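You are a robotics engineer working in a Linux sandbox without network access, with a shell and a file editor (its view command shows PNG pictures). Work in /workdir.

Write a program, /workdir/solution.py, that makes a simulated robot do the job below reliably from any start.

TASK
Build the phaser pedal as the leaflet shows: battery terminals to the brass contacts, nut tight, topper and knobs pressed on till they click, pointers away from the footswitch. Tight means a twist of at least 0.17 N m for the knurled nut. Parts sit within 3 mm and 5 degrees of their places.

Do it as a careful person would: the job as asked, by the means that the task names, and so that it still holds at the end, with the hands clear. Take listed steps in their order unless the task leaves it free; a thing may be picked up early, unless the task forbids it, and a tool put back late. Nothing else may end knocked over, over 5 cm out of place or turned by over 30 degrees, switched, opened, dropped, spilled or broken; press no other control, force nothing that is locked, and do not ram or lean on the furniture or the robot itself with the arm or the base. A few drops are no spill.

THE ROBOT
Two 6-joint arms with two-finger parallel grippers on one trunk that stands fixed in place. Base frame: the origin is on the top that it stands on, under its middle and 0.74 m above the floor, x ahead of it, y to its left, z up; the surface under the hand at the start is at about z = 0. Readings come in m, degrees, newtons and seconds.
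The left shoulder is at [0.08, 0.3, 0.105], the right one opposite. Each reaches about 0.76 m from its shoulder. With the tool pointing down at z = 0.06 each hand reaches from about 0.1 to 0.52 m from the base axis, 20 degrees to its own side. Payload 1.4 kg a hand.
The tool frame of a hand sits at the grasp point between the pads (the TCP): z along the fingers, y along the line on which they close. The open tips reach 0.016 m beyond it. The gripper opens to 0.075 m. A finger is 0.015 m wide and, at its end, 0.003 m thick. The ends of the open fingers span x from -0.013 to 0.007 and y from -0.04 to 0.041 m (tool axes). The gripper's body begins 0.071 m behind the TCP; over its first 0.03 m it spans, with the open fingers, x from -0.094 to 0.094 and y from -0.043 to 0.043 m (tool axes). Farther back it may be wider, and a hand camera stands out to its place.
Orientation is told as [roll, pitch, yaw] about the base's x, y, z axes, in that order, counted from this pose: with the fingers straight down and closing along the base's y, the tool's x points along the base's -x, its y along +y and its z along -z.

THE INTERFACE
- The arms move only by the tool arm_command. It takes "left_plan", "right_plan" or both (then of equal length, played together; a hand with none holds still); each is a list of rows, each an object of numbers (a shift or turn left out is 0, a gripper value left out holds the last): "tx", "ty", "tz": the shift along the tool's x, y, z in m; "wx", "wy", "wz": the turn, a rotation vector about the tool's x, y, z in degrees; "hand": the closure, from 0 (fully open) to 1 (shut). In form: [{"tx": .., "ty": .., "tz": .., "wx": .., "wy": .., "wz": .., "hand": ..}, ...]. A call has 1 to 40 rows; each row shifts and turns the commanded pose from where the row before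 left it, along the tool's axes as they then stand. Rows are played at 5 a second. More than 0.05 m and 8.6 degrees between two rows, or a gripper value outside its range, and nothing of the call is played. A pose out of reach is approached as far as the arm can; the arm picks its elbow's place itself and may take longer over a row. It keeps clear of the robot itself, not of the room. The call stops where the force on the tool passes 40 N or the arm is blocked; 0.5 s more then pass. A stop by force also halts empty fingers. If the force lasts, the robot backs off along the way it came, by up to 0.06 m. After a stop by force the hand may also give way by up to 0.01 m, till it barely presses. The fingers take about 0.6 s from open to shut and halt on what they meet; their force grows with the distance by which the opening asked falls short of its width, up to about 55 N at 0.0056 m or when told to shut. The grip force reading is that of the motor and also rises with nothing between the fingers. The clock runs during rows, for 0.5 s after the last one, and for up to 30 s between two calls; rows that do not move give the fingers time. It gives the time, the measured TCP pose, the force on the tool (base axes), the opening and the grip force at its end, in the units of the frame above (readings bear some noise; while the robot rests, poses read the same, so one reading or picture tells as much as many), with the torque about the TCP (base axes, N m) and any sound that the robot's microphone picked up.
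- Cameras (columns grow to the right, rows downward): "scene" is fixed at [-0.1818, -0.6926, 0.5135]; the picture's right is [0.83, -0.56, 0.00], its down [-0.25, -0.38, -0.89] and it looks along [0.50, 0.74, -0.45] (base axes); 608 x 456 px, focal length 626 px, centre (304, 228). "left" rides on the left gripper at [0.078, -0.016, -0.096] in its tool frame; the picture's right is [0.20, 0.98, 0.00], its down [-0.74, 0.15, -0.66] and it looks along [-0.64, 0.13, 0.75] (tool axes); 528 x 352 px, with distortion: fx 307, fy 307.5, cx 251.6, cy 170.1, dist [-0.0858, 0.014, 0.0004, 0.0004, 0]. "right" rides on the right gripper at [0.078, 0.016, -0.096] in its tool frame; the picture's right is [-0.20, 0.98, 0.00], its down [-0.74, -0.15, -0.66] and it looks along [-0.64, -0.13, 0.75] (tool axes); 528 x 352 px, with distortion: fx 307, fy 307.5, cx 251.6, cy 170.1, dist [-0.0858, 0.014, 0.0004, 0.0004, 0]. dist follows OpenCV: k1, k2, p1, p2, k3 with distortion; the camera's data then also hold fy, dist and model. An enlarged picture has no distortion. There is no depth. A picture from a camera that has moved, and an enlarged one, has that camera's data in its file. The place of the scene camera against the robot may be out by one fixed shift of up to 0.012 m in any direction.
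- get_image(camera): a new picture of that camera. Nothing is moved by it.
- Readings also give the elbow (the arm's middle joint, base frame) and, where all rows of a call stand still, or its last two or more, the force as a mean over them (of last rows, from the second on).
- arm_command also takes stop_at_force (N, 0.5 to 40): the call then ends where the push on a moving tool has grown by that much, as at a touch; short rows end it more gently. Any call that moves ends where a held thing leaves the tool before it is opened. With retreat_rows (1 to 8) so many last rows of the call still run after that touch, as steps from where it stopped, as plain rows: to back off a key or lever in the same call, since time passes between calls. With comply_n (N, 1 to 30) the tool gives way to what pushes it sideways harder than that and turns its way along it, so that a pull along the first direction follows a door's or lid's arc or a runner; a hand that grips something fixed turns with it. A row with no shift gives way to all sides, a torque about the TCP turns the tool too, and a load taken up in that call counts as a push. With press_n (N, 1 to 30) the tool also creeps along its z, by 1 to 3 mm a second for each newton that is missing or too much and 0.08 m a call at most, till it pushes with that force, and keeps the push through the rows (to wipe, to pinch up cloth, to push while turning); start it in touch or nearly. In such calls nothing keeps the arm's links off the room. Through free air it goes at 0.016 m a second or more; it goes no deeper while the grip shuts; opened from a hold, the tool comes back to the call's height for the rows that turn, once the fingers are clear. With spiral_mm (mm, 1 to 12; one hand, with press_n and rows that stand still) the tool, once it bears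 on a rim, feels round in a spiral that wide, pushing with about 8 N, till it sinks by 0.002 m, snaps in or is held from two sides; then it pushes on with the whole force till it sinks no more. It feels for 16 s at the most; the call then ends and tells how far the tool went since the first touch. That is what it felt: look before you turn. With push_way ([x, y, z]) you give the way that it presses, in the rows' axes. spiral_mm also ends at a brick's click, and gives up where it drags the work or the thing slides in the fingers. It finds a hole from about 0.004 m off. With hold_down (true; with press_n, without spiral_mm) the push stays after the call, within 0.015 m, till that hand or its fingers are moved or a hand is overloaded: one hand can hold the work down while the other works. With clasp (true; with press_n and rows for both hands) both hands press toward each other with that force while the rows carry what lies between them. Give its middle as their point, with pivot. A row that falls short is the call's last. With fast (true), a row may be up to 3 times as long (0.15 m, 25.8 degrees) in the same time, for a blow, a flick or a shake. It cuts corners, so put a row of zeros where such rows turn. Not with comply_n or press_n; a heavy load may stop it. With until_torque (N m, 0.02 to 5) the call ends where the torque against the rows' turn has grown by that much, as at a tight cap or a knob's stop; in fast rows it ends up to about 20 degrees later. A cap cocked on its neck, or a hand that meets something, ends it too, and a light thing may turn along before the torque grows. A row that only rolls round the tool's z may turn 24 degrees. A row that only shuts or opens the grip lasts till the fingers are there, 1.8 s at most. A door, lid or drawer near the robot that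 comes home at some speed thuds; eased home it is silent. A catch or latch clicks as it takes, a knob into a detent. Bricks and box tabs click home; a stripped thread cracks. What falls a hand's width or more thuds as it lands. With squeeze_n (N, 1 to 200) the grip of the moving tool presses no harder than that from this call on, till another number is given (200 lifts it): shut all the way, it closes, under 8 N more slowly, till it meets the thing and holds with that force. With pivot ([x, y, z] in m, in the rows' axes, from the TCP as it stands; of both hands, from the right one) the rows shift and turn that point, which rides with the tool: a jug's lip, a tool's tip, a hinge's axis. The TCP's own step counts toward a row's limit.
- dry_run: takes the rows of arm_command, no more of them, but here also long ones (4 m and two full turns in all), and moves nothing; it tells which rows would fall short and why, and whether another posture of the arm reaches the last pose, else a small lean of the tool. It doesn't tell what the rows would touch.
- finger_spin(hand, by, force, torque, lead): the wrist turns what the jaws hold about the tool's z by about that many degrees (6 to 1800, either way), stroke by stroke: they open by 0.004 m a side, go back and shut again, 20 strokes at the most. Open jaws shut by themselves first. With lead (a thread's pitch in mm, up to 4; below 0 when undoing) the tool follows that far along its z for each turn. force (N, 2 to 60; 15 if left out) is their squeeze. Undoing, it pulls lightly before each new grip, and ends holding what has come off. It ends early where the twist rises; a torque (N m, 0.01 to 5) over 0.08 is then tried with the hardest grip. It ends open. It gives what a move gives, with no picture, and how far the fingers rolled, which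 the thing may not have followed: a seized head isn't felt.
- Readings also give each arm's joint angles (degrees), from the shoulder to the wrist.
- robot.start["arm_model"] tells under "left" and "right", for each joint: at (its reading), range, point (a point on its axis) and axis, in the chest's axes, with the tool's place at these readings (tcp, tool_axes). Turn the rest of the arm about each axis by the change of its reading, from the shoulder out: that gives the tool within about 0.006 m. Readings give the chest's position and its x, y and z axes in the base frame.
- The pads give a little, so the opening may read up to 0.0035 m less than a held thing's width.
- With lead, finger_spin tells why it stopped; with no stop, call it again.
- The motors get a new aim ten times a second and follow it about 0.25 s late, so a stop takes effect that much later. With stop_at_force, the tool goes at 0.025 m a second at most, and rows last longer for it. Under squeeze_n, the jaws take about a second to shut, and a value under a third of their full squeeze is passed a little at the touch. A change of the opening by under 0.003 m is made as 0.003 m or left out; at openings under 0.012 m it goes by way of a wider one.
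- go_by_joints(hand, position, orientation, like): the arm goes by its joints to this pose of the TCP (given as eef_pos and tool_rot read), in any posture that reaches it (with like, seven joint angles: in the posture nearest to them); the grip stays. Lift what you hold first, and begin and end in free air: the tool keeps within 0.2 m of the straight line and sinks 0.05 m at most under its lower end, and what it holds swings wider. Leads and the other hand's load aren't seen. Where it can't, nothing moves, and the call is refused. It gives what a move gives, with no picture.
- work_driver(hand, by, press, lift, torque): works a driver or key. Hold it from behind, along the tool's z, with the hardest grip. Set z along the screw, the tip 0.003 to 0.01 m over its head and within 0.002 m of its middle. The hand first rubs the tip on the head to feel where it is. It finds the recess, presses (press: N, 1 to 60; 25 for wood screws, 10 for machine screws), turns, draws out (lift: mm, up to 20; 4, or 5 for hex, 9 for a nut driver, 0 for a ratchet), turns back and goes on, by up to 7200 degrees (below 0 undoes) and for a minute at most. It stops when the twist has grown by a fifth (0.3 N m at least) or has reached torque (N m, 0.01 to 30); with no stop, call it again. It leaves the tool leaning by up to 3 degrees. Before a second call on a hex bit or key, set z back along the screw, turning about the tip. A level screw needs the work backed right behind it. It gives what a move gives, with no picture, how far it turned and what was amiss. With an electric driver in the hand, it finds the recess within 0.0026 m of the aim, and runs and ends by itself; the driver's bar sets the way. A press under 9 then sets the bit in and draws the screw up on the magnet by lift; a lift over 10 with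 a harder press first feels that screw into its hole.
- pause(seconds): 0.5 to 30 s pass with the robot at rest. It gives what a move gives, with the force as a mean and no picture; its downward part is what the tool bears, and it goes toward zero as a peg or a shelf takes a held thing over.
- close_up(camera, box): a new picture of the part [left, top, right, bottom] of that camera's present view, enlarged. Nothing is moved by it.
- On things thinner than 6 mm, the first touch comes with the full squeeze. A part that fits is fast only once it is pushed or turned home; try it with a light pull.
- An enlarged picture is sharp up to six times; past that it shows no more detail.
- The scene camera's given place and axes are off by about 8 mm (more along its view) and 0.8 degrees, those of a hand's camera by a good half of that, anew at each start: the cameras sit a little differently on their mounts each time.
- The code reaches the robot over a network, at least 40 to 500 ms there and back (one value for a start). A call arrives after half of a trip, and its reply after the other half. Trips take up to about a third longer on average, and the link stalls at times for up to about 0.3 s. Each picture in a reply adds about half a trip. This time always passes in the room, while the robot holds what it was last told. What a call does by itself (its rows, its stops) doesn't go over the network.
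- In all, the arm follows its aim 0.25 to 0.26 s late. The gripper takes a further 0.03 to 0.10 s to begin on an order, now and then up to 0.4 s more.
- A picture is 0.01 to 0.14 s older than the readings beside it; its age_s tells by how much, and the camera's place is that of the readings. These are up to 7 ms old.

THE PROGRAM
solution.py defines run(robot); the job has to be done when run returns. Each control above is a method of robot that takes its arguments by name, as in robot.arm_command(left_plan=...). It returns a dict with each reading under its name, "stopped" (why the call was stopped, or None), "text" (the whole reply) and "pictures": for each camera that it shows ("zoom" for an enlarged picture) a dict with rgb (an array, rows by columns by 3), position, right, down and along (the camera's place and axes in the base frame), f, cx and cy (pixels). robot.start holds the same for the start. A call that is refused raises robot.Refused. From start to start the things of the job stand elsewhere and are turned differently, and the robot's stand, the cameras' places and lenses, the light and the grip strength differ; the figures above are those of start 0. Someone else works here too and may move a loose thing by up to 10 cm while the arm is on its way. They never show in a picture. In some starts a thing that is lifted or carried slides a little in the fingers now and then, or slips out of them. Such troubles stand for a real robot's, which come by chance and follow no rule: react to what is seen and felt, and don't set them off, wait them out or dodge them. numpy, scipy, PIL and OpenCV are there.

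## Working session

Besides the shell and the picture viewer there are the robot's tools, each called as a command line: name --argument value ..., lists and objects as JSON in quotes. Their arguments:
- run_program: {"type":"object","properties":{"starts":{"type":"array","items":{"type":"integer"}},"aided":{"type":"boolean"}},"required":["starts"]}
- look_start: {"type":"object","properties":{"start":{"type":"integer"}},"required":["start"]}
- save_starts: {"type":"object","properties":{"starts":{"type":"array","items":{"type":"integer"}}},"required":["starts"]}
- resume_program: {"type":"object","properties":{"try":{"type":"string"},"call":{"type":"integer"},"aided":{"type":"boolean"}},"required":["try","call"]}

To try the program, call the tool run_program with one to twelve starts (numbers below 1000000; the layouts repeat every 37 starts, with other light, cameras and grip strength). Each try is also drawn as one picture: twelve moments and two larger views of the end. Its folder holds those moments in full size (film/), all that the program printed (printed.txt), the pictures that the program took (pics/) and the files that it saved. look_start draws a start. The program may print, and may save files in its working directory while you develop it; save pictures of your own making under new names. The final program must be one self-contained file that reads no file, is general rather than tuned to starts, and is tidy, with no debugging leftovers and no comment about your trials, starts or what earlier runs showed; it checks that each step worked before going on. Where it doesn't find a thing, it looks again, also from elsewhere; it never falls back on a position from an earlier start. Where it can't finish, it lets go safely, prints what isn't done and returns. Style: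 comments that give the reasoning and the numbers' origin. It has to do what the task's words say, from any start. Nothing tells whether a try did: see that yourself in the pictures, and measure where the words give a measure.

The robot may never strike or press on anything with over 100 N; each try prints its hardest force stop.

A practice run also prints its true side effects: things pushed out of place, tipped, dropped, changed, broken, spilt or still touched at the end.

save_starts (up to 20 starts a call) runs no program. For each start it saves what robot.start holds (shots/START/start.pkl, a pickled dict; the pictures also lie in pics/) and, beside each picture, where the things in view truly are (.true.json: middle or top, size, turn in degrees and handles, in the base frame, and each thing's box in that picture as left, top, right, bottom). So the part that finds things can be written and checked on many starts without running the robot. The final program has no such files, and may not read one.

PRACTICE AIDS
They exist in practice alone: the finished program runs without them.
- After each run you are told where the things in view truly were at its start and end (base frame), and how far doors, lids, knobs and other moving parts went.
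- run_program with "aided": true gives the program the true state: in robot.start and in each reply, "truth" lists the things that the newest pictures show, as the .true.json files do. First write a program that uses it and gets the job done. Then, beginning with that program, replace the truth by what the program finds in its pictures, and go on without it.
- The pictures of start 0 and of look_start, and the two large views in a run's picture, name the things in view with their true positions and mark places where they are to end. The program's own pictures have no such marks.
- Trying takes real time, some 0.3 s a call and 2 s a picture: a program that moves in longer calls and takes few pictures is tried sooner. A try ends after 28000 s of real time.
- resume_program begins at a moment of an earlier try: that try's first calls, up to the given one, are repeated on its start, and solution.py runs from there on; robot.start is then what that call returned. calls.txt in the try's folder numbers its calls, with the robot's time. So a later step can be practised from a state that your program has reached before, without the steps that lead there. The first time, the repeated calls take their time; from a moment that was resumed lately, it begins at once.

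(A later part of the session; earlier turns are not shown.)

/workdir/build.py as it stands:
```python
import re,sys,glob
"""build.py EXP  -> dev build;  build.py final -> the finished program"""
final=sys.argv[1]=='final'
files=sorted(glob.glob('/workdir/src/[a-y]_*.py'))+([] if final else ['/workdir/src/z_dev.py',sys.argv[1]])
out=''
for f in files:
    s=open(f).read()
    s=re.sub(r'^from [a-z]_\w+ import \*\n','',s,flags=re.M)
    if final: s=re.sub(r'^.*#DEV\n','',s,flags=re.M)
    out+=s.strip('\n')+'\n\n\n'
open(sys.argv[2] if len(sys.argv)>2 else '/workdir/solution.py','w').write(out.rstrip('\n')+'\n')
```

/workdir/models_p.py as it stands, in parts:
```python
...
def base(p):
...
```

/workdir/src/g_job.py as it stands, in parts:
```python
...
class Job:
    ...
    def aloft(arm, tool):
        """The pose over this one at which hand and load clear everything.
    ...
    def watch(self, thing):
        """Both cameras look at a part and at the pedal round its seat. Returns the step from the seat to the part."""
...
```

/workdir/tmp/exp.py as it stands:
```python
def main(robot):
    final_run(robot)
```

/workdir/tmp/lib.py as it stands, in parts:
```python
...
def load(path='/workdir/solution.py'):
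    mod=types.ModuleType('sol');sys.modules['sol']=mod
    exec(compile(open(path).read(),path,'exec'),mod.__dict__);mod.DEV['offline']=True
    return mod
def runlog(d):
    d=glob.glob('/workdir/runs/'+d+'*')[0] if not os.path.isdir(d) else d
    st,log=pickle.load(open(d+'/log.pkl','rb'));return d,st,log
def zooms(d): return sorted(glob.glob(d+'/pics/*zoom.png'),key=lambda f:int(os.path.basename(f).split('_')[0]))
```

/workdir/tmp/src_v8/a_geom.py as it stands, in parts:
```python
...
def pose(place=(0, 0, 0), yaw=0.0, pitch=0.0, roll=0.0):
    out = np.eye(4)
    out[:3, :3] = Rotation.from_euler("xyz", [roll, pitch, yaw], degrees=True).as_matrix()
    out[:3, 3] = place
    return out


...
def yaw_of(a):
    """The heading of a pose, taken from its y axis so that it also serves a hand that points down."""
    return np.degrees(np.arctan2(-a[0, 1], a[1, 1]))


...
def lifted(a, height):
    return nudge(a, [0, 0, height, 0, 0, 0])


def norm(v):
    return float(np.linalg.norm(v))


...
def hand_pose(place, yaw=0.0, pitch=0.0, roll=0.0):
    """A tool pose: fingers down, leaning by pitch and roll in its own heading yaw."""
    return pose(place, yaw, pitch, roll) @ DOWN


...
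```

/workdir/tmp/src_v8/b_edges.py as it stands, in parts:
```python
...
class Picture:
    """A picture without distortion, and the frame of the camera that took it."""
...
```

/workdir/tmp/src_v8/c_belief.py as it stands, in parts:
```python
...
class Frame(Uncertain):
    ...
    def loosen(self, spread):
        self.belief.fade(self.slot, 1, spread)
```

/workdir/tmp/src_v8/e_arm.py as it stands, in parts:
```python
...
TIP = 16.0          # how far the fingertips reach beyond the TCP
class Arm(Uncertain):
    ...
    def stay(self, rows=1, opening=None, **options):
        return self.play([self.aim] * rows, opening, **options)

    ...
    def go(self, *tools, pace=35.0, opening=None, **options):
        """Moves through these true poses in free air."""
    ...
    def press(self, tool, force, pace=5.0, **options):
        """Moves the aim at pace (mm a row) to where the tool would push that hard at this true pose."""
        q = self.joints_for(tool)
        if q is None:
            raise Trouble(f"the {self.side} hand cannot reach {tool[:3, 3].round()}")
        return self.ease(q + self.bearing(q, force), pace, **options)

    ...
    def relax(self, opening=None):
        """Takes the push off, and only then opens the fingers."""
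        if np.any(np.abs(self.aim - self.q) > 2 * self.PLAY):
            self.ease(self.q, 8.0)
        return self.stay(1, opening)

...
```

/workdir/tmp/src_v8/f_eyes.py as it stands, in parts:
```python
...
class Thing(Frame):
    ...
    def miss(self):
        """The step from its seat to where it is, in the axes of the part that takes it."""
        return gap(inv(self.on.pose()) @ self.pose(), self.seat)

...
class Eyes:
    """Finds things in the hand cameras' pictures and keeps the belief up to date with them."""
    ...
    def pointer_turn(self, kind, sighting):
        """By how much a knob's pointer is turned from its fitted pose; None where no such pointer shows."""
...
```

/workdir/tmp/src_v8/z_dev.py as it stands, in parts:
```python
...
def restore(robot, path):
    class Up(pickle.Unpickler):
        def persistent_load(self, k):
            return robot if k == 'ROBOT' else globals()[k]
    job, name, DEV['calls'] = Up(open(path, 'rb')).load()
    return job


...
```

```bash
cd /workdir && cat src/d_parts.py | sed -n 1,203p; cat src/b_edges.py; cat tmp/ov.py
```

```text
from a_geom import *


# ---------------------------------------------------------------------------------------------
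# The kit. Sizes are measured from enlarged pictures of the parts. Each part's origin is the
# middle of its underside; x runs from the footswitch to the knobs and y to the left of that.
# ---------------------------------------------------------------------------------------------

PLATE = 5.5                                     # the base plate's top, on which jacks, battery and shell stand
JACK_SEATS = [(28.0, -14.2), (28.0, 14.2)]
BATTERY_SEAT = (-19.0, 0.0)
STANDOFFS, STANDOFF_TOP, PIN_TOP = (3.0, 60.0), 25.6, 32.5
BOARD_X = 31.5
FOOTSWITCH_X, BUSHING_TOP = -49.0, 57.3
POTS = [(19.0, 0.0), (46.0, -14.0), (46.0, 14.0)]      # MIX, DEPTH, SPEED
SHELL_HEIGHT, NUT_WIDTH = 42.0, 24.0
TOPPER_FOOT, KNOB_FOOT = 57.9, 48.9             # where these sit once they have clicked


def add_pocket(shape, x, y, half_x, half_y, top, wall=2.06, bevel=1.12):
    outer = [rect(x - half_x, x + half_x, y - half_y, y + half_y, z) for z in (PLATE, top)]
    inner = [rect(x - half_x + wall, x + half_x - wall, y - half_y + wall, y + half_y - wall, z)
             for z in (PLATE, top - bevel)]
    for outline, weight in zip(outer + inner, (0.7, 1, 0.5, 1)):
        shape.loop(outline, weight)
    for k in range(4):
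        shape.solid(*[outline[[k, (k + 1) % 4]] for outline in outer + inner])


def base_shape():
    shape = Shape()
    shape.box(-74.8, 74.8, -31.8, 31.8, 0, PLATE, (0.3, 0, 1))
    for x, y in JACK_SEATS:
        add_pocket(shape, x, y, 10.33, 11.34, 10.47)
    add_pocket(shape, *BATTERY_SEAT, 15.53, 25.58, 11.44)
    for side in (-1, 1):
        x = BATTERY_SEAT[0] + side * 6.53
        shape.box(x - 3, x + 3, -24.9, -23.9, 11, 17.4, (0, 1, 1))
        for y in (-22.5, 22.5):
            x = side * 65.5
            shape.box(x - 3.07, x + 3.07, y - 3.07, y + 3.07, PLATE, 19.4)
            shape.prism(rect(x - 3.07, x + 3.07, y - 3.07, y + 3.07, 19.4),
                        rect(x - 1.1, x + 1.1, y - 1.1, y + 1.1, 21.5), (0, 0.5, 0.5))
    for x in STANDOFFS:
        shape.prism(ring(x, 0, PLATE, 4.18, 6), ring(x, 0, 24.3, 4.18, 6))
        shape.solid(ring(x, 0, 24.3, 4.18, 6), ring(x, 0, STANDOFF_TOP, 3.3, 6))
        shape.post(x, 0, STANDOFF_TOP, PIN_TOP - 1.5, 1.83, (0, 1, 0))
    x = FOOTSWITCH_X
    shape.box(x - 8.27, x + 8.27, -8.67, 8.67, PLATE, 42.5)
    shape.post(x, 0, 42.5, 55.4, 5.97, (1, 1, 0.5))
    shape.solid(ring(x, 0, 55.4, 5.97), ring(x, 0, BUSHING_TOP, 4.9))
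    shape.post(x, 0, BUSHING_TOP, 64.1, 4.0, (0.5, 1, 0.5))
    shape.prism(ring(x, 0, 64.1, 4.0), ring(x, 0, 65.4, 3.03), (0, 0, 1))
    return shape


def jack_shape():
    shape, nose = Shape(), Shape()
    shape.box(-8, 8, -9, 9, 0, 19.5)
    nose.post(0, 0, 0, 8.7, 5)
    nose.loop(ring(0, 0, 8.7, 3))
    return shape.add(nose, pose((0, -9, 10.2), roll=90))


def battery_shape():
    shape = Shape()
    shape.box(-12.8, 12.8, -21.1, 22.5, 0, 16.3)
    shape.loop([[-12.8, -11.4, 0], [-12.8, -11.4, 16.3], [12.8, -11.4, 16.3], [12.8, -11.4, 0]], closed=False)
    return shape


def board_shape():
    shape = Shape()
    shape.box(-34, 34, -23, 23, 0, 1.6, (0.5, 0, 1))
    for x in STANDOFFS:
        shape.loop(ring(x - BOARD_X, 0, 1.6, 2.69, 16))
    for x, y in POTS:
        x -= BOARD_X
        shape.post(x, y, 1.6, 9.8, 7.8)
        shape.prism(ring(x, y, 9.8, 7.8), ring(x, y, 11.2, 6.83), (0, 0, 0.7))
        shape.post(x, y, 11.2, 22.3, 4.23)
        shape.post(x, y, 22.3, 33, 3, (0.5, 1, 0.5))
        shape.prism(ring(x, y, 33, 3), ring(x, y, 34, 2), (0, 0, 0.7))
    shape.box(-27.1, -9.3, 12.1, 19.9, 1.6, 5.6)
    return shape


def shell_shape():
    shape = Shape()
    shape.box(-72, 72, -29.1, 29.1, 0, SHELL_HEIGHT)
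    shape.loop(ring(FOOTSWITCH_X, 0, SHELL_HEIGHT, 6.57))
    for x, y in POTS:
        shape.loop(ring(x, y, SHELL_HEIGHT, 4.96))
    for y in (-29.1, 29.1):
        shape.loop([[21.6, y, 0], [21.6, y, 17.3], [34.3, y, 17.3], [34.3, y, 0]], closed=False)
    return shape


def nut_shape():
    shape = Shape()
    shape.prism(ring(0, 0, 0, 12.63, 12), ring(0, 0, 9, 12.63, 12), (1, 0.3, 1))
    for z in (0, 9):
        shape.loop(ring(0, 0, z, 6.38))
    return shape


def topper_shape():
    shape = Shape()
    shape.post(0, 0, 0, 12, 10)
    shape.solid(ring(0, 0, 12, 10), ring(0, 0, 13.5, 6))
    shape.loop(ring(0, 0, 0, 4.3))
    return shape


def knob_shape():
    shape = Shape()
    shape.post(0, 0, 0, 16, 8)
    shape.prism(ring(0, 0, 16, 8), ring(0, 0, 17, 7), (0, 0, 0.7))
    shape.loop(rect(0.85, 7.5, -1, 1, 17.1), 2)
    shape.loop(ring(0, 0, 0, 3.3))
    return shape


def gripper_shape(opening):
    return shaped_gripper(round(float(opening), 1))


@lru_cache(maxsize=16)
def shaped_gripper(opening):
    """The two fingers, which flare away from the camera, and the body behind them (tool axes)."""
    levels = [rect(-3.4, 7.6, -0.45, 1.54, 16), rect(-27.6, 8.0, 0.37, 6.42, -12.9),
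              rect(-45.4, 9.4, 1.0, 14.76, -35), rect(-59.8, 9.5, 1.48, 21.29, -52)]
    finger, shape = Shape(), Shape()
    for k in range(3):
        finger.prism(levels[k], levels[k + 1], (k == 0, 1, 0))
    finger.solid(levels[3], rect(-94, 12, 1.5, 26, -71))
    for side in (-1, 1):
        shape.add(finger, np.diag([1, side, 1, 1]) @ pose((0, opening / 2, 0)))
    shape.solid(rect(-94, 20, -43, 43, -71), rect(-94, 20, -43, 43, -160))
    return shape


def bracket_shape():
    """The rest of the gripper's body, on the camera's side, where it hides nothing from that camera."""
    shape = Shape()
    shape.box(20, 100, -43, 43, -160, -71)
    return shape


@dataclass(eq=False)
class Kind:
    """What is known beforehand of one kind of part."""
    shape: Shape
    colour: tuple           # log red/green, log blue/green and log green, as Picture.log has them; one or more
    mark: tuple             # a point at which that colour shows
    patch: float            # about how wide the colour is there
    dark: tuple = ()        # points that are darker than the rest of their face; they tell how it is turned
    period: float = 360     # the turn after which it looks the same; 0 where it is round
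    pointer: int = 0        # 1 where it has a light pointer, -1 where a dark one
    stands: tuple = (6.0, 3.0)      # the height of its underside, give or take: on its tray or else on the table
    holds: tuple = ()       # where the fingertips may go, and its width there; the best first
    dodge: tuple = (0, 0, 0)    # how far the fingertips move from there for each degree by which the hand leans
    turns: tuple = (0, 180)     # the headings with which a hand can hold it
    pinches: tuple = ()     # heading, middle and width of each line along which it can be pinched to be shifted
    tilts: tuple = ()       # by about how much it may lean after a fall
    squeeze: float = 25.0   # newtons
    entry: float = 0.0      # how far above its seat it first meets the pedal
    rest: float = 0.0       # how far above its seat it stops under a light push
    snaps: bool = False


ANY_WAY = range(-165, 181, 15)
BASE = Kind(base_shape(), (-0.26, 0.46, 4.3), (FOOTSWITCH_X, 0, 25), 18, stands=(1.5, 0.3))
JACK = Kind(jack_shape(), (0.07, -0.09, 4.15), (0, 0, 15), 16, tilts=(0, 30, 60, 90),
            holds=(((0, 0, 8), 16),), turns=(-90, 90), entry=5.0,
            pinches=((90, (0, 0, 9.8), 16), (0, (0, -4.35, 10.2), 26.7)))
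# Footswitch and standoff leave the fingers no room by the battery's middle, so it is held by its black cap.
# A hand that leans would come down on the footswitch's plunger, unless it holds on still nearer the end.
BATTERY = Kind(battery_shape(), (0.39, -0.84, 4.9), (0, 5, 10), 26, tilts=(0, 25, 55, 90),
               dark=((0, -16, 16.3), (-12.8, -16, 8), (12.8, -16, 8)),
               holds=(((0, -16.5, 7.3), 25.6),), dodge=(0, -0.5, 0.2), turns=(-90,), squeeze=40, entry=6.0,
               pinches=((90, (0, 0.7, 8.2), 25.6), (0, (0, -0.4, 8.2), 45.8)))
# The board's green looks warmer where it faces the tray. Off its rails, its edges lie too low for the fingers, and it
# is held by the bushings of two pots.
BOARD = Kind(board_shape(), ((-0.34, -0.43, 4.6), (-0.12, -0.47, 4.5)), (0, 0, 1.6), 46, stands=(15.0, 7.5),
             tilts=(0, 20, 50, 100, 120, 180), holds=(((15, 0, -5), 46), ((14.5, 0, 14.5), 36.5)),
             entry=PIN_TOP - STANDOFF_TOP, pinches=((0, (14.5, 0, 0.8), 46), (90, (0, 0, 0.8), 68)))
# Where small parts stand close by the shell, it is held high enough for the fingertips to stay above them.
SHELL = Kind(shell_shape(), (0.32, 0.47, 4.25), (0, 0, 36), 80, tilts=(0, 15, 35), entry=23.0,
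             dark=tuple((x, y, SHELL_HEIGHT) for x, y in POTS + [(FOOTSWITCH_X, 0)]),
             holds=tuple(((x, 0, z), 58.2) for x, z in ((0, 16), (0, 26), (-25, 26), (25, 26))),
             pinches=tuple((0, (x, 0, 31), 58.2) for x in (0, -25, 25)))
NUT = Kind(nut_shape(), (0.30, -0.68, 4.3), (0, 0, 7), 22, period=30, tilts=(0, 25, 55, 90),
           holds=(((0, 0, 1.8), NUT_WIDTH),), turns=ANY_WAY, squeeze=50, entry=19.0, rest=6.4,
           pinches=tuple((turn, (0, 0, 4.5), NUT_WIDTH) for turn in range(15, 180, 30)))
ROUND = dict(period=0, tilts=(0, 25, 60, 90, 120, 155, 180), turns=ANY_WAY, squeeze=50, snaps=True)
TOPPER = Kind(topper_shape(), (0.24, -1.15, 5.05), (0, 0, 12), 18, holds=(((0, 0, 3), 20),), entry=9.0, rest=1.3,
              pinches=tuple((turn, (0, 0, 6), 20) for turn in range(0, 180, 10)), **ROUND)
KNOB = dict(shape=knob_shape(), mark=(0, 0, 17), patch=14, holds=(((0, 0, 4.5), 16),), entry=10.8, rest=1.0,
            pinches=tuple((turn, (0, 0, 8), 16) for turn in range(0, 180, 10)), **ROUND)
BLACK_KNOB = Kind(colour=(0.07, -0.10, 4.05), pointer=1, **KNOB)
CREAM_KNOB = Kind(colour=(0.12, -0.22, 5.15), pointer=-1, **KNOB)
RED_KNOB = Kind(colour=(0.98, -0.15, 4.15), pointer=1, **KNOB)
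from a_geom import *


# ---------------------------------------------------------------------------------------------
# Pictures, and fitting shapes to their edges.
# ---------------------------------------------------------------------------------------------

MARGIN = 70     # the farthest shift of an outline in a search, in half pixels


class Picture:
    """A picture without distortion, and the frame of the camera that took it."""

    def __init__(self, data, camera):
        self.camera = camera
        self.rgb = np.ascontiguousarray(data["rgb"])
        self.f, self.centre = float(data["f"]), np.array([data["cx"], data["cy"]]) - 0.5
        self.size = np.array(self.rgb.shape[1::-1])
        # In logarithms an edge is as strong in a shadow as in the light; the offset calms the grain.
        self.log = np.log(cv2.GaussianBlur(self.rgb.astype(np.float32), (0, 0), 0.8) + 24.0)
        # But the lens blurs the light itself: only there does an edge stay in its place.
        self.light = cv2.GaussianBlur((self.rgb.astype(np.float32) / 255) ** 1.8, (0, 0), 0.8)
        self._maps = None
        self.number = data.get("number", 0)     #DEV

    def project(self, camera, points):
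        local = apply(inv(camera), points)
        depth = np.maximum(local[..., 2], 1e-3)
        return self.centre + self.f * local[..., :2] / depth[..., None], depth

    def inside(self, pixels, margin=3):
        return np.all((pixels >= margin) & (pixels <= self.size - 1 - margin), axis=-1)

    def edge_maps(self):
        """At half size, for each of eight directions: how surely such an edge is near, less the clutter there."""
        if self._maps is None:
            gx, gy = cv2.Sobel(self.log, -1, 1, 0) / 8, cv2.Sobel(self.log, -1, 0, 1) / 8
            maps = []
            for angle in np.arange(8) * np.pi / 8:
                cos, sin = np.float32(np.cos(angle)), np.float32(np.sin(angle))
                slope = np.linalg.norm(cos * gx + sin * gy, axis=2) - np.linalg.norm(cos * gy - sin * gx, axis=2)
                slope = np.maximum(slope, 0) ** 2
                near = cv2.GaussianBlur(cv2.dilate(slope / (slope + 0.03 ** 2), np.ones((3, 3))), (0, 0), 1.2)
                maps.append(cv2.resize(near, tuple(self.size // 2), interpolation=cv2.INTER_AREA))
            maps = np.array(maps)
            self._maps = np.pad(maps - 0.7 * maps.mean(0), ((0, 0), (MARGIN, MARGIN), (MARGIN, MARGIN)))
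        return self._maps


def sample(image, pixels):
    """The image's values at pixel positions of any leading shape."""
    flat = pixels.reshape(-1, 2).astype(np.float32)
    count, width = len(flat), 1024
    grid = np.zeros((-(-max(count, 1) // width) * width, 2), np.float32)
    grid[:count] = flat
    values = cv2.remap(image, grid.reshape(-1, width, 2), None, cv2.INTER_LINEAR, borderMode=cv2.BORDER_REPLICATE)
    return values.reshape((-1,) + image.shape[2:])[:count].reshape(pixels.shape[:-1] + image.shape[2:])


class Outline:
    """Points a few pixels apart on the edges of one thing that a picture should show."""

    def __init__(self, picture, camera, shape, at, screens, spacing=4.0):
        eye = apply(inv(at), camera[:3, 3])
        starts, ends, weights = shape.segments(eye)
        a, depth_a = picture.project(camera, apply(at, starts))
        b, depth_b = picture.project(camera, apply(at, ends))
        length = np.linalg.norm(b - a, axis=1) * (np.minimum(depth_a, depth_b) > 20) * (weights > 0)
        count = np.minimum(np.ceil(length / spacing), 300).astype(int)
        index = np.repeat(np.arange(len(count)), count)
        part = (np.arange(count.sum()) - np.repeat(np.cumsum(count) - count, count) + 0.5) / count[index]
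        points = starts[index] + part[:, None] * (ends - starts)[index]
        world = apply(at, points)
        pixels, depth = picture.project(camera, world)
        keep = ~shape.hides(eye, points)
        weights = (weights * np.minimum(length / np.maximum(count, 1) / spacing, 1))[index]
        self.spacing = spacing
        self.whole = max(spacing * (weights * depth)[keep].sum() / picture.f, 1.0)      # mm, were nothing in the way
        keep &= picture.inside(pixels)
        for other, other_at, grow in screens:
            back = inv(other_at)
            keep[keep] = ~other.hides(apply(back, camera[:3, 3]), apply(back, world[keep]), grow)
        self.index, self.part = index[keep], part[keep]     #DEV
        self.points, self.pixels, self.depth, self.weights = points[keep], pixels[keep], depth[keep], weights[keep]
        along = (b - a)[index[keep]] / length[index[keep], None]
        self.normals = np.c_[-along[:, 1], along[:, 0]]

    def length(self, picture):
        """How much of it is in view, in millimetres."""
        return self.spacing * (self.weights * self.depth).sum() / picture.f

    def profiles(self, picture, reach):
        """The edge strength across each point, in pixel steps from -reach to reach."""
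        steps = np.arange(-reach - 1, reach + 2)
        across = self.pixels[:, None] + steps[None, :, None] * self.normals[:, None]
        along = np.c_[self.normals[:, 1], -self.normals[:, 0]][:, None] * 1.5
        before, here, after = (sample(picture.log, across + k * along) for k in (-1, 0, 1))
        mean = (before + here + after) / 3
        slope = np.linalg.norm(mean[:, 2:] - mean[:, :-2], axis=2) / 2
        # An edge that runs across the expected one does not count.
        askew = np.linalg.norm(after - before, axis=2)[:, 1:-1] / 3
        return np.maximum(slope - askew, 0) * picture.inside(across[:, 1:-1], 1)

    def find_edges(self, picture, reach, most=4):
        """Notes, for each point, where the strongest edges across it lie and how much they are trusted."""
        strength = self.profiles(picture, reach + 1)
        left, mid, right = strength[:, :-2], strength[:, 1:-1], strength[:, 2:]
        peaks = np.where((mid >= left) & (mid > right), mid, 0)
        best = np.argsort(-peaks, axis=1)[:, :most]
        peaks = np.take_along_axis(peaks, best, 1)
        # Each edge is placed at the middle of the steepest part of the light's slope there.
        steps = (best - reach)[..., None] + np.arange(-2.5, 2.6, 0.5)
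        light = sample(picture.light, self.pixels[:, None, None] + steps[..., None] * self.normals[:, None, None])
        slope = np.linalg.norm(light[:, :, 2:] - light[:, :, :-2], axis=-1)
        steep = np.maximum(slope - 0.7 * slope[..., 1:-1].max(-1, keepdims=True), 0) + 1e-9
        self.found = (self.pixels * self.normals).sum(1)[:, None] + (steep * steps[..., 1:-1]).sum(-1) / steep.sum(-1)
        # Grain makes slopes of about 0.01 a pixel; from 0.04 on an edge is surely one.
        self.trust = peaks ** 2 / (peaks ** 2 + 0.03 ** 2)

    def match(self, pixels, spread):
        """The distance from each point to its likeliest edge, and the weight of that match."""
        miss = self.found - (pixels * self.normals).sum(1)[:, None]
        belief = self.trust * np.exp(-0.5 * (miss / np.reshape(spread, (-1, 1))) ** 2)
        total = belief.sum(1)
        return (belief * miss).sum(1) / (total + 1e-12), self.weights * total / (total + 0.15)
"""ov.py RUN pics(comma) [cols] [width]: overlays of the fits"""
from lib import *
d,st,log=runlog(sys.argv[1]);Z=zooms(d);ims=[];cols=int(sys.argv[3]) if len(sys.argv)>3 else 3;W=int(sys.argv[4]) if len(sys.argv)>4 else 528
first=min(e[3]['zoom']['number'] for e in log if e[0]=='call' and e[1]=='close_up');n=sum(1 for e in log if e[0]=='call' and e[1]=='close_up');Z=Z[-n:]
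for k in map(int,sys.argv[2].split(',')):
    im=cv2.imread(Z[k-first]);sc=W/im.shape[1];im=cv2.resize(im,(W,int(W*2/3)),interpolation=cv2.INTER_CUBIC);im=np.clip(255*(im/255.)**0.7,0,255).astype('u1')
    fits={}
    for e in log:
        if e[0]=='fit' and e[1]==k: fits[e[2].split(str(k))[0]]=e
    if not os.environ.get('BARE'):
      for j,e in enumerate(fits.values()):
        for u in (e[5]+.5)*sc-.5: cv2.circle(im,tuple(np.round(u*4).astype(int)),3,(0,0,255) if 'FAILED' in e[2] else [(0,255,0),(255,255,0),(255,0,255)][j%3],-1,cv2.LINE_AA,2)
    im=im[::-1,::-1].copy();cv2.putText(im,str(k),(5,18),0,0.55,(0,255,255),1);ims.append(im)
while len(ims)%cols: ims.append(ims[0]*0)
cv2.imwrite('/workdir/tmp/a.png',np.vstack([np.hstack(ims[i:i+cols]) for i in range(0,len(ims),cols)]))
```

```bash
cd /workdir && cat src/c_belief.py; cd tmp && python3 ov.py 044_start57 248,252,253,254,258,260,261,262 4 400
```

```text
from a_geom import *


# ---------------------------------------------------------------------------------------------
# What is believed about the arms, the cameras and the things: one Kalman filter for all of it.
# Since the errors are tied together, a part's place as seen from a hand is known much better
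# than the place of either, and every picture also calibrates the arm that took it.
# ---------------------------------------------------------------------------------------------

class Belief:
    def __init__(self):
        self.cov = np.zeros((0, 0))
        self.owners = []

    def claim(self, spread, correct):
        """Adds six unknowns with these standard deviations; correct(step) applies a change to them."""
        slot = slice(len(self.cov), len(self.cov) + 6)
        self.cov = np.pad(self.cov, (0, 6))
        self.owners.append((slot, correct))
        self.fade(slot, 0, spread)
        return slot

    def fade(self, slot, kept, spread):
        """Keeps a share of what is known of six unknowns and adds fresh doubt."""
        self.cov[slot] *= kept
        self.cov[:, slot] *= kept
        self.cov[slot, slot] += np.diag(np.square(spread))

    def learn(self, rates, sureness, miss):
        """Takes in a fitted pose. miss() is the step still wanting to it, sureness the fit's information."""
        tied = self.cov @ rates.T
        doubt = rates @ tied
        for _ in range(3):      # repeated, because turns of a few degrees are not quite linear
            step = tied @ np.linalg.solve(doubt + 1e-9 * np.eye(len(doubt)), miss())
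            for slot, correct in self.owners:
                correct(step[slot])
        self.cov -= tied @ np.linalg.solve(np.eye(len(doubt)) + sureness @ doubt, sureness) @ tied.T
        self.cov = (self.cov + self.cov.T) / 2


def lever(arm):
    """How a step of a body shows at a point that lies by arm from its origin."""
    out = np.eye(6)
    out[:3, 3:] = np.radians(np.cross(np.eye(3), arm)).T
    return out


class Uncertain:
    """Something with a pose(), and with rates() that tell how this changes with each unknown of the belief."""

    def rates_from(self, other):
        """The rates of its pose as another sees it."""
        return self.rates() - lever(self.pose()[:3, 3] - other.pose()[:3, 3]) @ other.rates()

    def doubt_from(self, other):
        rates = self.rates_from(other)
        return rates @ self.belief.cov @ rates.T


class Frame(Uncertain):
    """Something that stands free or rides on a parent."""

    def __init__(self, belief, parent, local, spread):
        self.belief, self.parent, self.local = belief, parent, local
        self.slot = belief.claim(spread, self.correct)

    def correct(self, step):
        self.local = nudge(self.local, step)

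    def pose(self):
        return self.local if self.parent is None else self.parent.pose() @ self.local

    def rates(self):
        if self.parent is None:
            out = np.zeros((6, len(self.belief.cov)))
            out[:, self.slot] = np.eye(6)
            return out
        on = self.parent.pose()
        out = lever(on[:3, :3] @ self.local[:3, 3]) @ self.parent.rates()
        out[:, self.slot] += np.kron(np.eye(2), on[:3, :3])
        return out

    def put(self, parent, local, spread):
        """Starts afresh from a new pose."""
        self.parent, self.local = parent, local
        self.belief.fade(self.slot, 0, spread)

    def hand_to(self, parent, spread):
        """Stays where it is, give or take the spread, but rides on another parent from now on."""
        before, now = self.rates(), self.pose()
        self.parent, self.local = parent, now if parent is None else inv(parent.pose()) @ now
        after = self.rates()
        own = after[:, self.slot].copy()
        after[:, self.slot] = 0
        change = np.eye(len(self.belief.cov))
        change[self.slot] = own.T @ (before - after)
        self.belief.cov = change @ self.belief.cov @ change.T
        self.loosen(spread)

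    def loosen(self, spread):
        self.belief.fade(self.slot, 1, spread)
```

View /workdir/tmp/a.png

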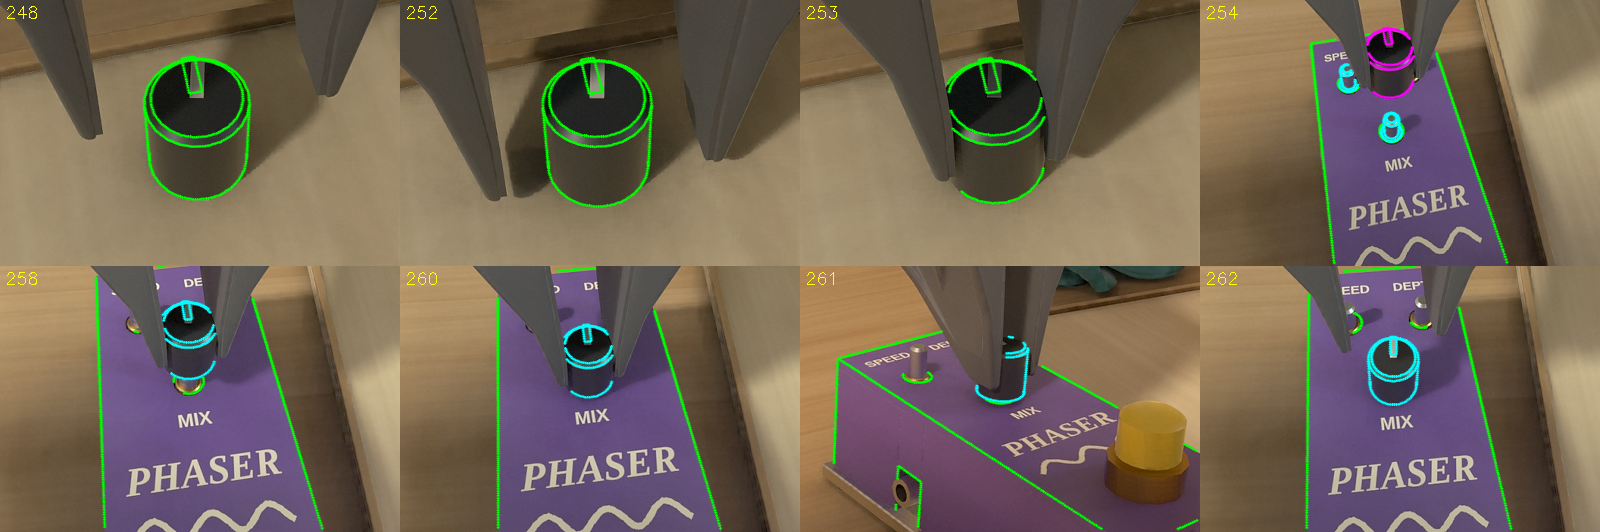

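```bash
cd /workdir && cat tmp/lib.py; cat tmp/replay.py; for r in runs/041_* runs/043_*; do grep -h "done .* knob" $r/trace.txt | awk '{printf "%s ", $NF}' | tr -d ']'; echo -n " | "; done; echo; grep -h "rival .* knob" runs/041_*/trace.txt | cut -c1-130 | head -30
```

```text
import sys,types,pickle,glob,os
import numpy as np,cv2
sys.path.insert(0,'/workdir')
def load(path='/workdir/solution.py'):
    mod=types.ModuleType('sol');sys.modules['sol']=mod
    exec(compile(open(path).read(),path,'exec'),mod.__dict__);mod.DEV['offline']=True
    return mod
def runlog(d):
    d=glob.glob('/workdir/runs/'+d+'*')[0] if not os.path.isdir(d) else d
    st,log=pickle.load(open(d+'/log.pkl','rb'));return d,st,log
def zooms(d): return sorted(glob.glob(d+'/pics/*zoom.png'),key=lambda f:int(os.path.basename(f).split('_')[0]))
"""replay.py RUN LEVEL MAXCALL: runs the present solution.py on a run's recorded replies (the calls are not compared)"""
from lib import *
class Done(BaseException): pass
def player(run,maxcall=10**9):
    d,st,log=runlog(run);C=[e for e in log if e[0]=='call'];Z=zooms(d)
    class P:
        start=st;Refused=KeyError;i=0;z=0
        def nxt(s,name):
            while s.i<len(C) and C[s.i][1]!=name and name!='close_up': s.z+=C[s.i][1]=='close_up';s.i+=1
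            if s.i>=min(len(C),maxcall) or C[s.i][1]!=name: raise Done
            r=dict(C[s.i][3]);s.i+=1;return r
        def arm_command(s,**k): return s.nxt('arm_command')
        def close_up(s,**k):
            r=s.nxt('close_up');r['pictures']={'zoom':dict(r['zoom'],rgb=cv2.imread(Z[s.z])[...,::-1])};s.z+=1;return r
    return P()
if __name__=='__main__':
    S=load();S.DEV['level']=int(sys.argv[2])
    try: S.main(S.Recorder(player(sys.argv[1],int(sys.argv[3]))))
    except Done: pass
-0.71 412 0.14 456 0.18 498  | -0.08 420 0.53 464 0.39 499  | 0.04 396 -0.44 429 0.36 462  | -0.31 381 0.53 417 0.47 450  | 0.01 438 -0.06 477  541  | -0.13 395 -0.42 438 0.34 481  | 0.05 439 -0.31 481 0.33 519  | 0.33 415  451 0.59 490  | 0.09 486 0.21 528 0.25 564  | -0.29 411 0.02 449 0.56 482  | 0.18 456 0.44 491 0.73 524  | -0.51 388 -0.13 426 0.81 466  | 0.12 592 0.03 642 -0.59 760  |  614 -0.09 656 0.57 695  | -0.35 554 0.08 600 0.21 711  | 0.16 561 -0.28 593 0.93 645  |  |  | -0.79 579 -0.06 617 0.72 752  |  |  | -0.09 512 -0.15 548 0.17 581  |  | -0.25 555 -0.18 592  628  | 
 21  27.6      rival cream knob 0.71 s1 -> 0.72 s1 len 168 d[ 0.46  0.21 -0.59  0.07  0.02  2.82]
396 433.1      rival black knob 0.72 s5 -> 0.71 s0 len 120 d[ 0.76 -0.21  0.17  0.33 -0.21 -1.24]
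456 471.5      rival cream knob 0.73 s5 -> 0.74 s1 len 151 d[ 0.26 -0.22 -0.07 -0.07  0.18 -1.16]
188 179.6      rival black knob 0.71 s1 -> 0.71 s0 len 139 d[-0.44  0.07  0.12  0.   -0.06  1.21]
195 186.8      rival cream knob 0.71 s2 -> 0.72 s1 len 153 d[-0.   -0.26  0.01  0.12 -0.03  2.22]
454 458.2      rival cream knob 0.72 s4 -> 0.72 s1 len 151 d[ 0.28 -0.09  0.09 -0.09  0.15  0.22]
167 165.9      rival cream knob 0.70 s2 -> 0.70 s3 len 153 d[ 1.14 -1.07 -2.36  0.16 -0.09  0.42]
431 443.1      rival cream knob 0.72 s6 -> 0.72 s0 len 150 d[ 0.25 -0.26  0.18 -0.01  0.1   0.28]
```

```bash
cd /workdir && python3 build.py tmp/exp.py && cat > tmp/ptr.py <<'E'
from lib import *
S=load()
import collections
rows=[]
for d in sorted(glob.glob('/workdir/runs/041_*'))+sorted(glob.glob('/workdir/runs/043_start6[0368]'))+['/workdir/runs/044_start57']:
    d,st,log=runlog(d);Z=zooms(d)
    calls=[e for e in log if e[0]=='call' and e[1]=='close_up']
    for e in log:
        if e[0]!='fit' or 'knob' not in e[2] or 'FAILED' in e[2] or not e[2].strip().startswith('see'): continue
        k=e[1];z=dict(calls[k-1][3]['zoom'],rgb=cv2.imread(Z[k-1])[...,::-1])
        pic=S.Picture(z,None)
        name=e[2].split()[1];kind={'black':S.BLACK_KNOB,'red':S.RED_KNOB,'cream':S.CREAM_KNOB}[name]
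        s=types.SimpleNamespace(picture=pic,camera=e[3],at=e[4])
        eyes=S.Eyes(None,[],[])
        t=eyes.pointer_turn(kind,s)
        ray=e[3][:3,3]-e[4][:3,3];dist=np.linalg.norm(ray)
        state='loose' if e[4][2,3]<9 else 'up'
        rows.append((os.path.basename(d),k,name,e[2].split()[3][0],state,dist/pic.f,e[4][:3,2]@ray/dist,np.nan if t is None else S.yaw_of(t),e[4][2,3]))
pickle.dump(rows,open('ptr.pkl','wb'))
g=collections.defaultdict(list)
for r in rows:
    if r[0].startswith('044'): continue
    g[(r[2],r[3],r[4],'fine' if r[5]<0.25 else 'mid' if r[5]<0.45 else 'coarse')].append(r[7])
for k in sorted(g):
    v=np.array(g[k]);w=v[~np.isnan(v)]
    print(k,len(v),'none',np.isnan(v).sum(),*( [f'mean {np.median(w):.1f} mad {np.median(np.abs(w-np.median(w))):.1f} >5: {(np.abs(w)>5).sum()} >8: {(np.abs(w)>8).sum()} max {np.abs(w).max():.0f}'] if len(w) else []))
print([(r[1],r[3],round(r[7],1)) for r in rows if r[0].startswith('044') and r[2]=='black' and r[1]>240])
E
cd tmp && time python3 ptr.py
```

```text
('black', 'l', 'up', 'fine') 5 none 2 mean -4.7 mad 1.4 >5: 2 >8: 1 max 31
('black', 'l', 'up', 'mid') 97 none 53 mean -3.4 mad 2.8 >5: 26 >8: 20 max 49
('black', 'r', 'loose', 'coarse') 100 none 9 mean -1.1 mad 1.2 >5: 9 >8: 3 max 14
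('black', 'r', 'loose', 'fine') 78 none 0 mean -0.3 mad 0.2 >5: 2 >8: 2 max 46
('black', 'r', 'up', 'fine') 57 none 14 mean -0.7 mad 0.5 >5: 0 >8: 0 max 2
('black', 'r', 'up', 'mid') 45 none 7 mean -0.2 mad 0.2 >5: 0 >8: 0 max 2
('cream', 'l', 'up', 'coarse') 1 none 1
('cream', 'l', 'up', 'mid') 112 none 39 mean -3.0 mad 0.8 >5: 17 >8: 11 max 19
('cream', 'r', 'loose', 'coarse') 114 none 0 mean 0.8 mad 2.0 >5: 6 >8: 2 max 70
('cream', 'r', 'loose', 'fine') 77 none 9 mean -0.3 mad 0.3 >5: 1 >8: 0 max 5
('cream', 'r', 'up', 'coarse') 1 none 1
('cream', 'r', 'up', 'fine') 77 none 35 mean -0.5 mad 1.1 >5: 7 >8: 6 max 76
('cream', 'r', 'up', 'mid') 41 none 13 mean -0.2 mad 0.2 >5: 2 >8: 1 max 11
('red', 'l', 'loose', 'coarse') 1 none 0 mean -6.4 mad 0.0 >5: 1 >8: 0 max 6
('red', 'l', 'loose', 'mid') 1 none 0 mean -5.3 mad 0.0 >5: 1 >8: 0 max 5
('red', 'l', 'up', 'mid') 98 none 70 mean -4.1 mad 1.2 >5: 10 >8: 3 max 10
('red', 'r', 'loose', 'coarse') 113 none 7 mean -1.7 mad 1.4 >5: 10 >8: 3 max 11
('red', 'r', 'loose', 'fine') 80 none 13 mean -0.1 mad 0.2 >5: 2 >8: 2 max 11
('red', 'r', 'up', 'fine') 56 none 32 mean -3.1 mad 3.5 >5: 10 >8: 10 max 138
('red', 'r', 'up', 'mid') 42 none 13 mean -0.3 mad 0.2 >5: 6 >8: 5 max 136
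[(245, 'r', np.float64(-9.9)), (247, 'r', np.float64(-12.1)), (248, 'r', np.float64(-12.4)), (249, 'r', np.float64(-14.0)), (250, 'r', np.float64(-13.8)), (251, 'r', np.float64(-13.9)), (252, 'r', np.float64(-13.2)), (253, 'r', np.float64(-11.4)), (254, 'r', np.float64(-9.7)), (255, 'l', np.float64(43.0)), (256, 'r', np.float64(-8.8)), (257, 'l', np.float64(44.5)), (258, 'r', np.float64(-7.2)), (259, 'l', np.float64(42.8)), (260, 'r', np.float64(-4.0)), (261, 'l', np.float64(43.9)), (262, 'r', np.float64(0.7)), (263, 'l', np.float64(-4.8)), (264, 'r', np.float64(-0.4)), (265, 'l', np.float64(-5.4)), (266, 'r', np.float64(0.0)), (267, 'l', np.float64(-5.4)), (268, 'r', np.float64(0.2)), (269, 'l', np.float64(-5.2)), (270, 'r', np.float64(0.3)), (271, 'l', np.float64(-5.2)), (272, 'r', np.float64(0.2)), (273, 'l', np.float64(-5.1))]
real	0m15.500s
user	0m13.407s
sys	0m1.132s
```

```bash
cd /workdir && ls tmp/*.py | tr '\n' ' '; cat > tmp/exk.py <<'E'
def main(robot):
    job = restore(robot, '/workdir/runs/044_start57/ck674.pkl')
    knob = job.parts[7]; arm = knob.arm
    print('miss', knob.miss())
    tool = knob.pose() @ hand_pose((0, 0, 6), 0, 0) @ pose((0, 0, -TIP))
    arm.go(lifted(tool, 20), pace=15, opening=26)
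    job.watch(knob)
    tool = knob.pose() @ hand_pose((0, 0, 6), 0, 0) @ pose((0, 0, -TIP))
    arm.go(tool, pace=8)
    arm.stay(opening=0, squeeze_n=50)
    print('opening', arm.opening, 'twist', arm.twist, 'base', yaw_of(job.base.pose()))
    for k in range(1, 5):
        arm.press(tool @ pose(yaw=-2.5 * k), 8, pace=3)
        print(k, arm.twist, yaw_of(arm.pose()), arm.heard[-1:])
    arm.relax(26)
    arm.go(job.aloft(arm, arm.pose()))
    job.base.loosen([1, 1, 0, 0, 0, 3]); knob.loosen([0.1, 0.1, 0.1, 0.1, 0.1, 5])
    for _ in range(2): print(job.watch(knob), yaw_of(job.base.pose()))
E
python3 build.py tmp/exk.py; grep -n "^674\|^673" runs/044_start57/calls.txt
```

```text
tmp/an.py tmp/batfit.py tmp/cal.py tmp/cal2.py tmp/clear.py tmp/clear2.py tmp/clear3.py tmp/col.py tmp/cum.py tmp/e1.py tmp/e2.py tmp/e3.py tmp/ed.py tmp/exp.py tmp/exp5.py tmp/expc.py tmp/expd.py tmp/expd2.py tmp/fal.py tmp/fb.py tmp/fg.py tmp/final_v1.py tmp/fz.py tmp/idn.py tmp/lagfit.py tmp/lib.py tmp/m2.py tmp/mock.py tmp/mock2.py tmp/mock3.py tmp/mock3v.py tmp/mock4.py tmp/moves.py tmp/mz.py tmp/ov.py tmp/pl.py tmp/ptr.py tmp/reach.py tmp/replay.py tmp/room.py tmp/split.py tmp/sv.py tmp/t1.py tmp/t2.py tmp/t3.py tmp/t4.py tmp/t5.py tmp/t6.py tmp/t7.py tmp/unused.py 673:673 794.0 s close_up
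674:674 794.5 s close_up
```

resume_program --try "044_start57" --call 674

```text
start 57: the program ran to its end; ended at 812 s after 16 calls; force stops 0; side effects: none; picture: runs/045_start57/film.png
truly, at the start (base frame, m): pedal base middle [0.249, -0.037, 0.034], turned -86.0 degrees; pedal jack middle [0.23, 0.281, 0.016], turned -90.0 degrees; pedal jack middle [0.285, 0.281, 0.016], turned -90.0 degrees; block battery middle [0.348, 0.24, 0.015], turned -90.0 degrees; phaser circuit board middle [0.25, 0.21, 0.032], turned -90.0 degrees; pedal shell middle [0.299, -0.153, 0.027], turned -95.0 degrees; knurled nut middle [0.234, -0.205, 0.011], turned -5.0 degrees; footswitch topper middle [0.26, -0.252, 0.013], turned -5.0 degrees; pointer knob middle [0.294, -0.21, 0.015], turned -95.0 degrees; pointer knob middle [0.32, -0.257, 0.015], turned -95.0 degrees; pointer knob middle [0.354, -0.216, 0.015], turned -95.0 degrees; teal band t-shirt middle [0.513, -0.271, 0.032], its own corners (two of the hem, then the upper outer ends) [[0.434, -0.275, 0.001], [0.506, -0.267, 0.001], [0.562, -0.369, 0.001], [0.458, -0.194, 0.001]], the middle of its top edge [0.597, -0.293, 0.005], 21% lying open; pedal electronics board middle [0.29, 0.24, 0.008], turned -90.0 degrees; pedal leaflet middle [0.587, 0.309, 0.133], turned -93.0 degrees; pedal hardware board middle [0.296, -0.193, 0.005], turned -95.0 degrees
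truly, at the end (base frame, m): pedal base middle [0.249, -0.037, 0.034], turned -87.0 degrees; pedal jack middle [0.276, -0.017, 0.017], turned 93.0 degrees; block battery middle [0.23, -0.038, 0.016], turned -87.0 degrees; phaser circuit board middle [0.28, -0.035, 0.044], turned -86.0 degrees; pedal shell middle [0.249, -0.037, 0.028], turned -87.0 degrees; knurled nut middle [0.2, -0.04, 0.053], turned -22.0 degrees; footswitch topper middle [0.2, -0.04, 0.066], turned 4.0 degrees; pointer knob middle [0.282, -0.264, 0.014], turned 0.0 degrees; pointer knob middle [0.32, -0.257, 0.015], turned -95.0 degrees; pointer knob middle [0.268, -0.036, 0.059], turned -85.0 degrees; pedal hardware board middle [0.296, -0.193, 0.005], turned -95.0 degrees; pedal electronics board middle [0.29, 0.24, 0.008], turned -90.0 degrees; teal band t-shirt middle [0.513, -0.271, 0.032], its own corners (two of the hem, then the upper outer ends) [[0.434, -0.275, 0.001], [0.506, -0.267, 0.001], [0.562, -0.369, 0.001], [0.458, -0.194, 0.001]], the middle of its top edge [0.597, -0.293, 0.005], 21% lying open
miss [-0.12 -0.06 -0.22 -0.   -0.05 -7.13]
opening 14.8 twist -0.01 base 3.0787964143729454
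1 -0.03 -2.398045201555997 ['heard: snap']
2 -0.05 0.09618836276817841 ['heard: snap']
3 -0.05 2.5843349801713815 ['heard: snap']
4 -0.05 4.974443826316729 ['heard: snap']
[ 0.04 -0.17 -0.26  0.02 -0.02  1.27] 3.0943523041574865
[ 0.05 -0.18 -0.26  0.02 -0.02  1.4 ] 3.091389524832178
real 23.956512928009033 cpu 1.72337605
```

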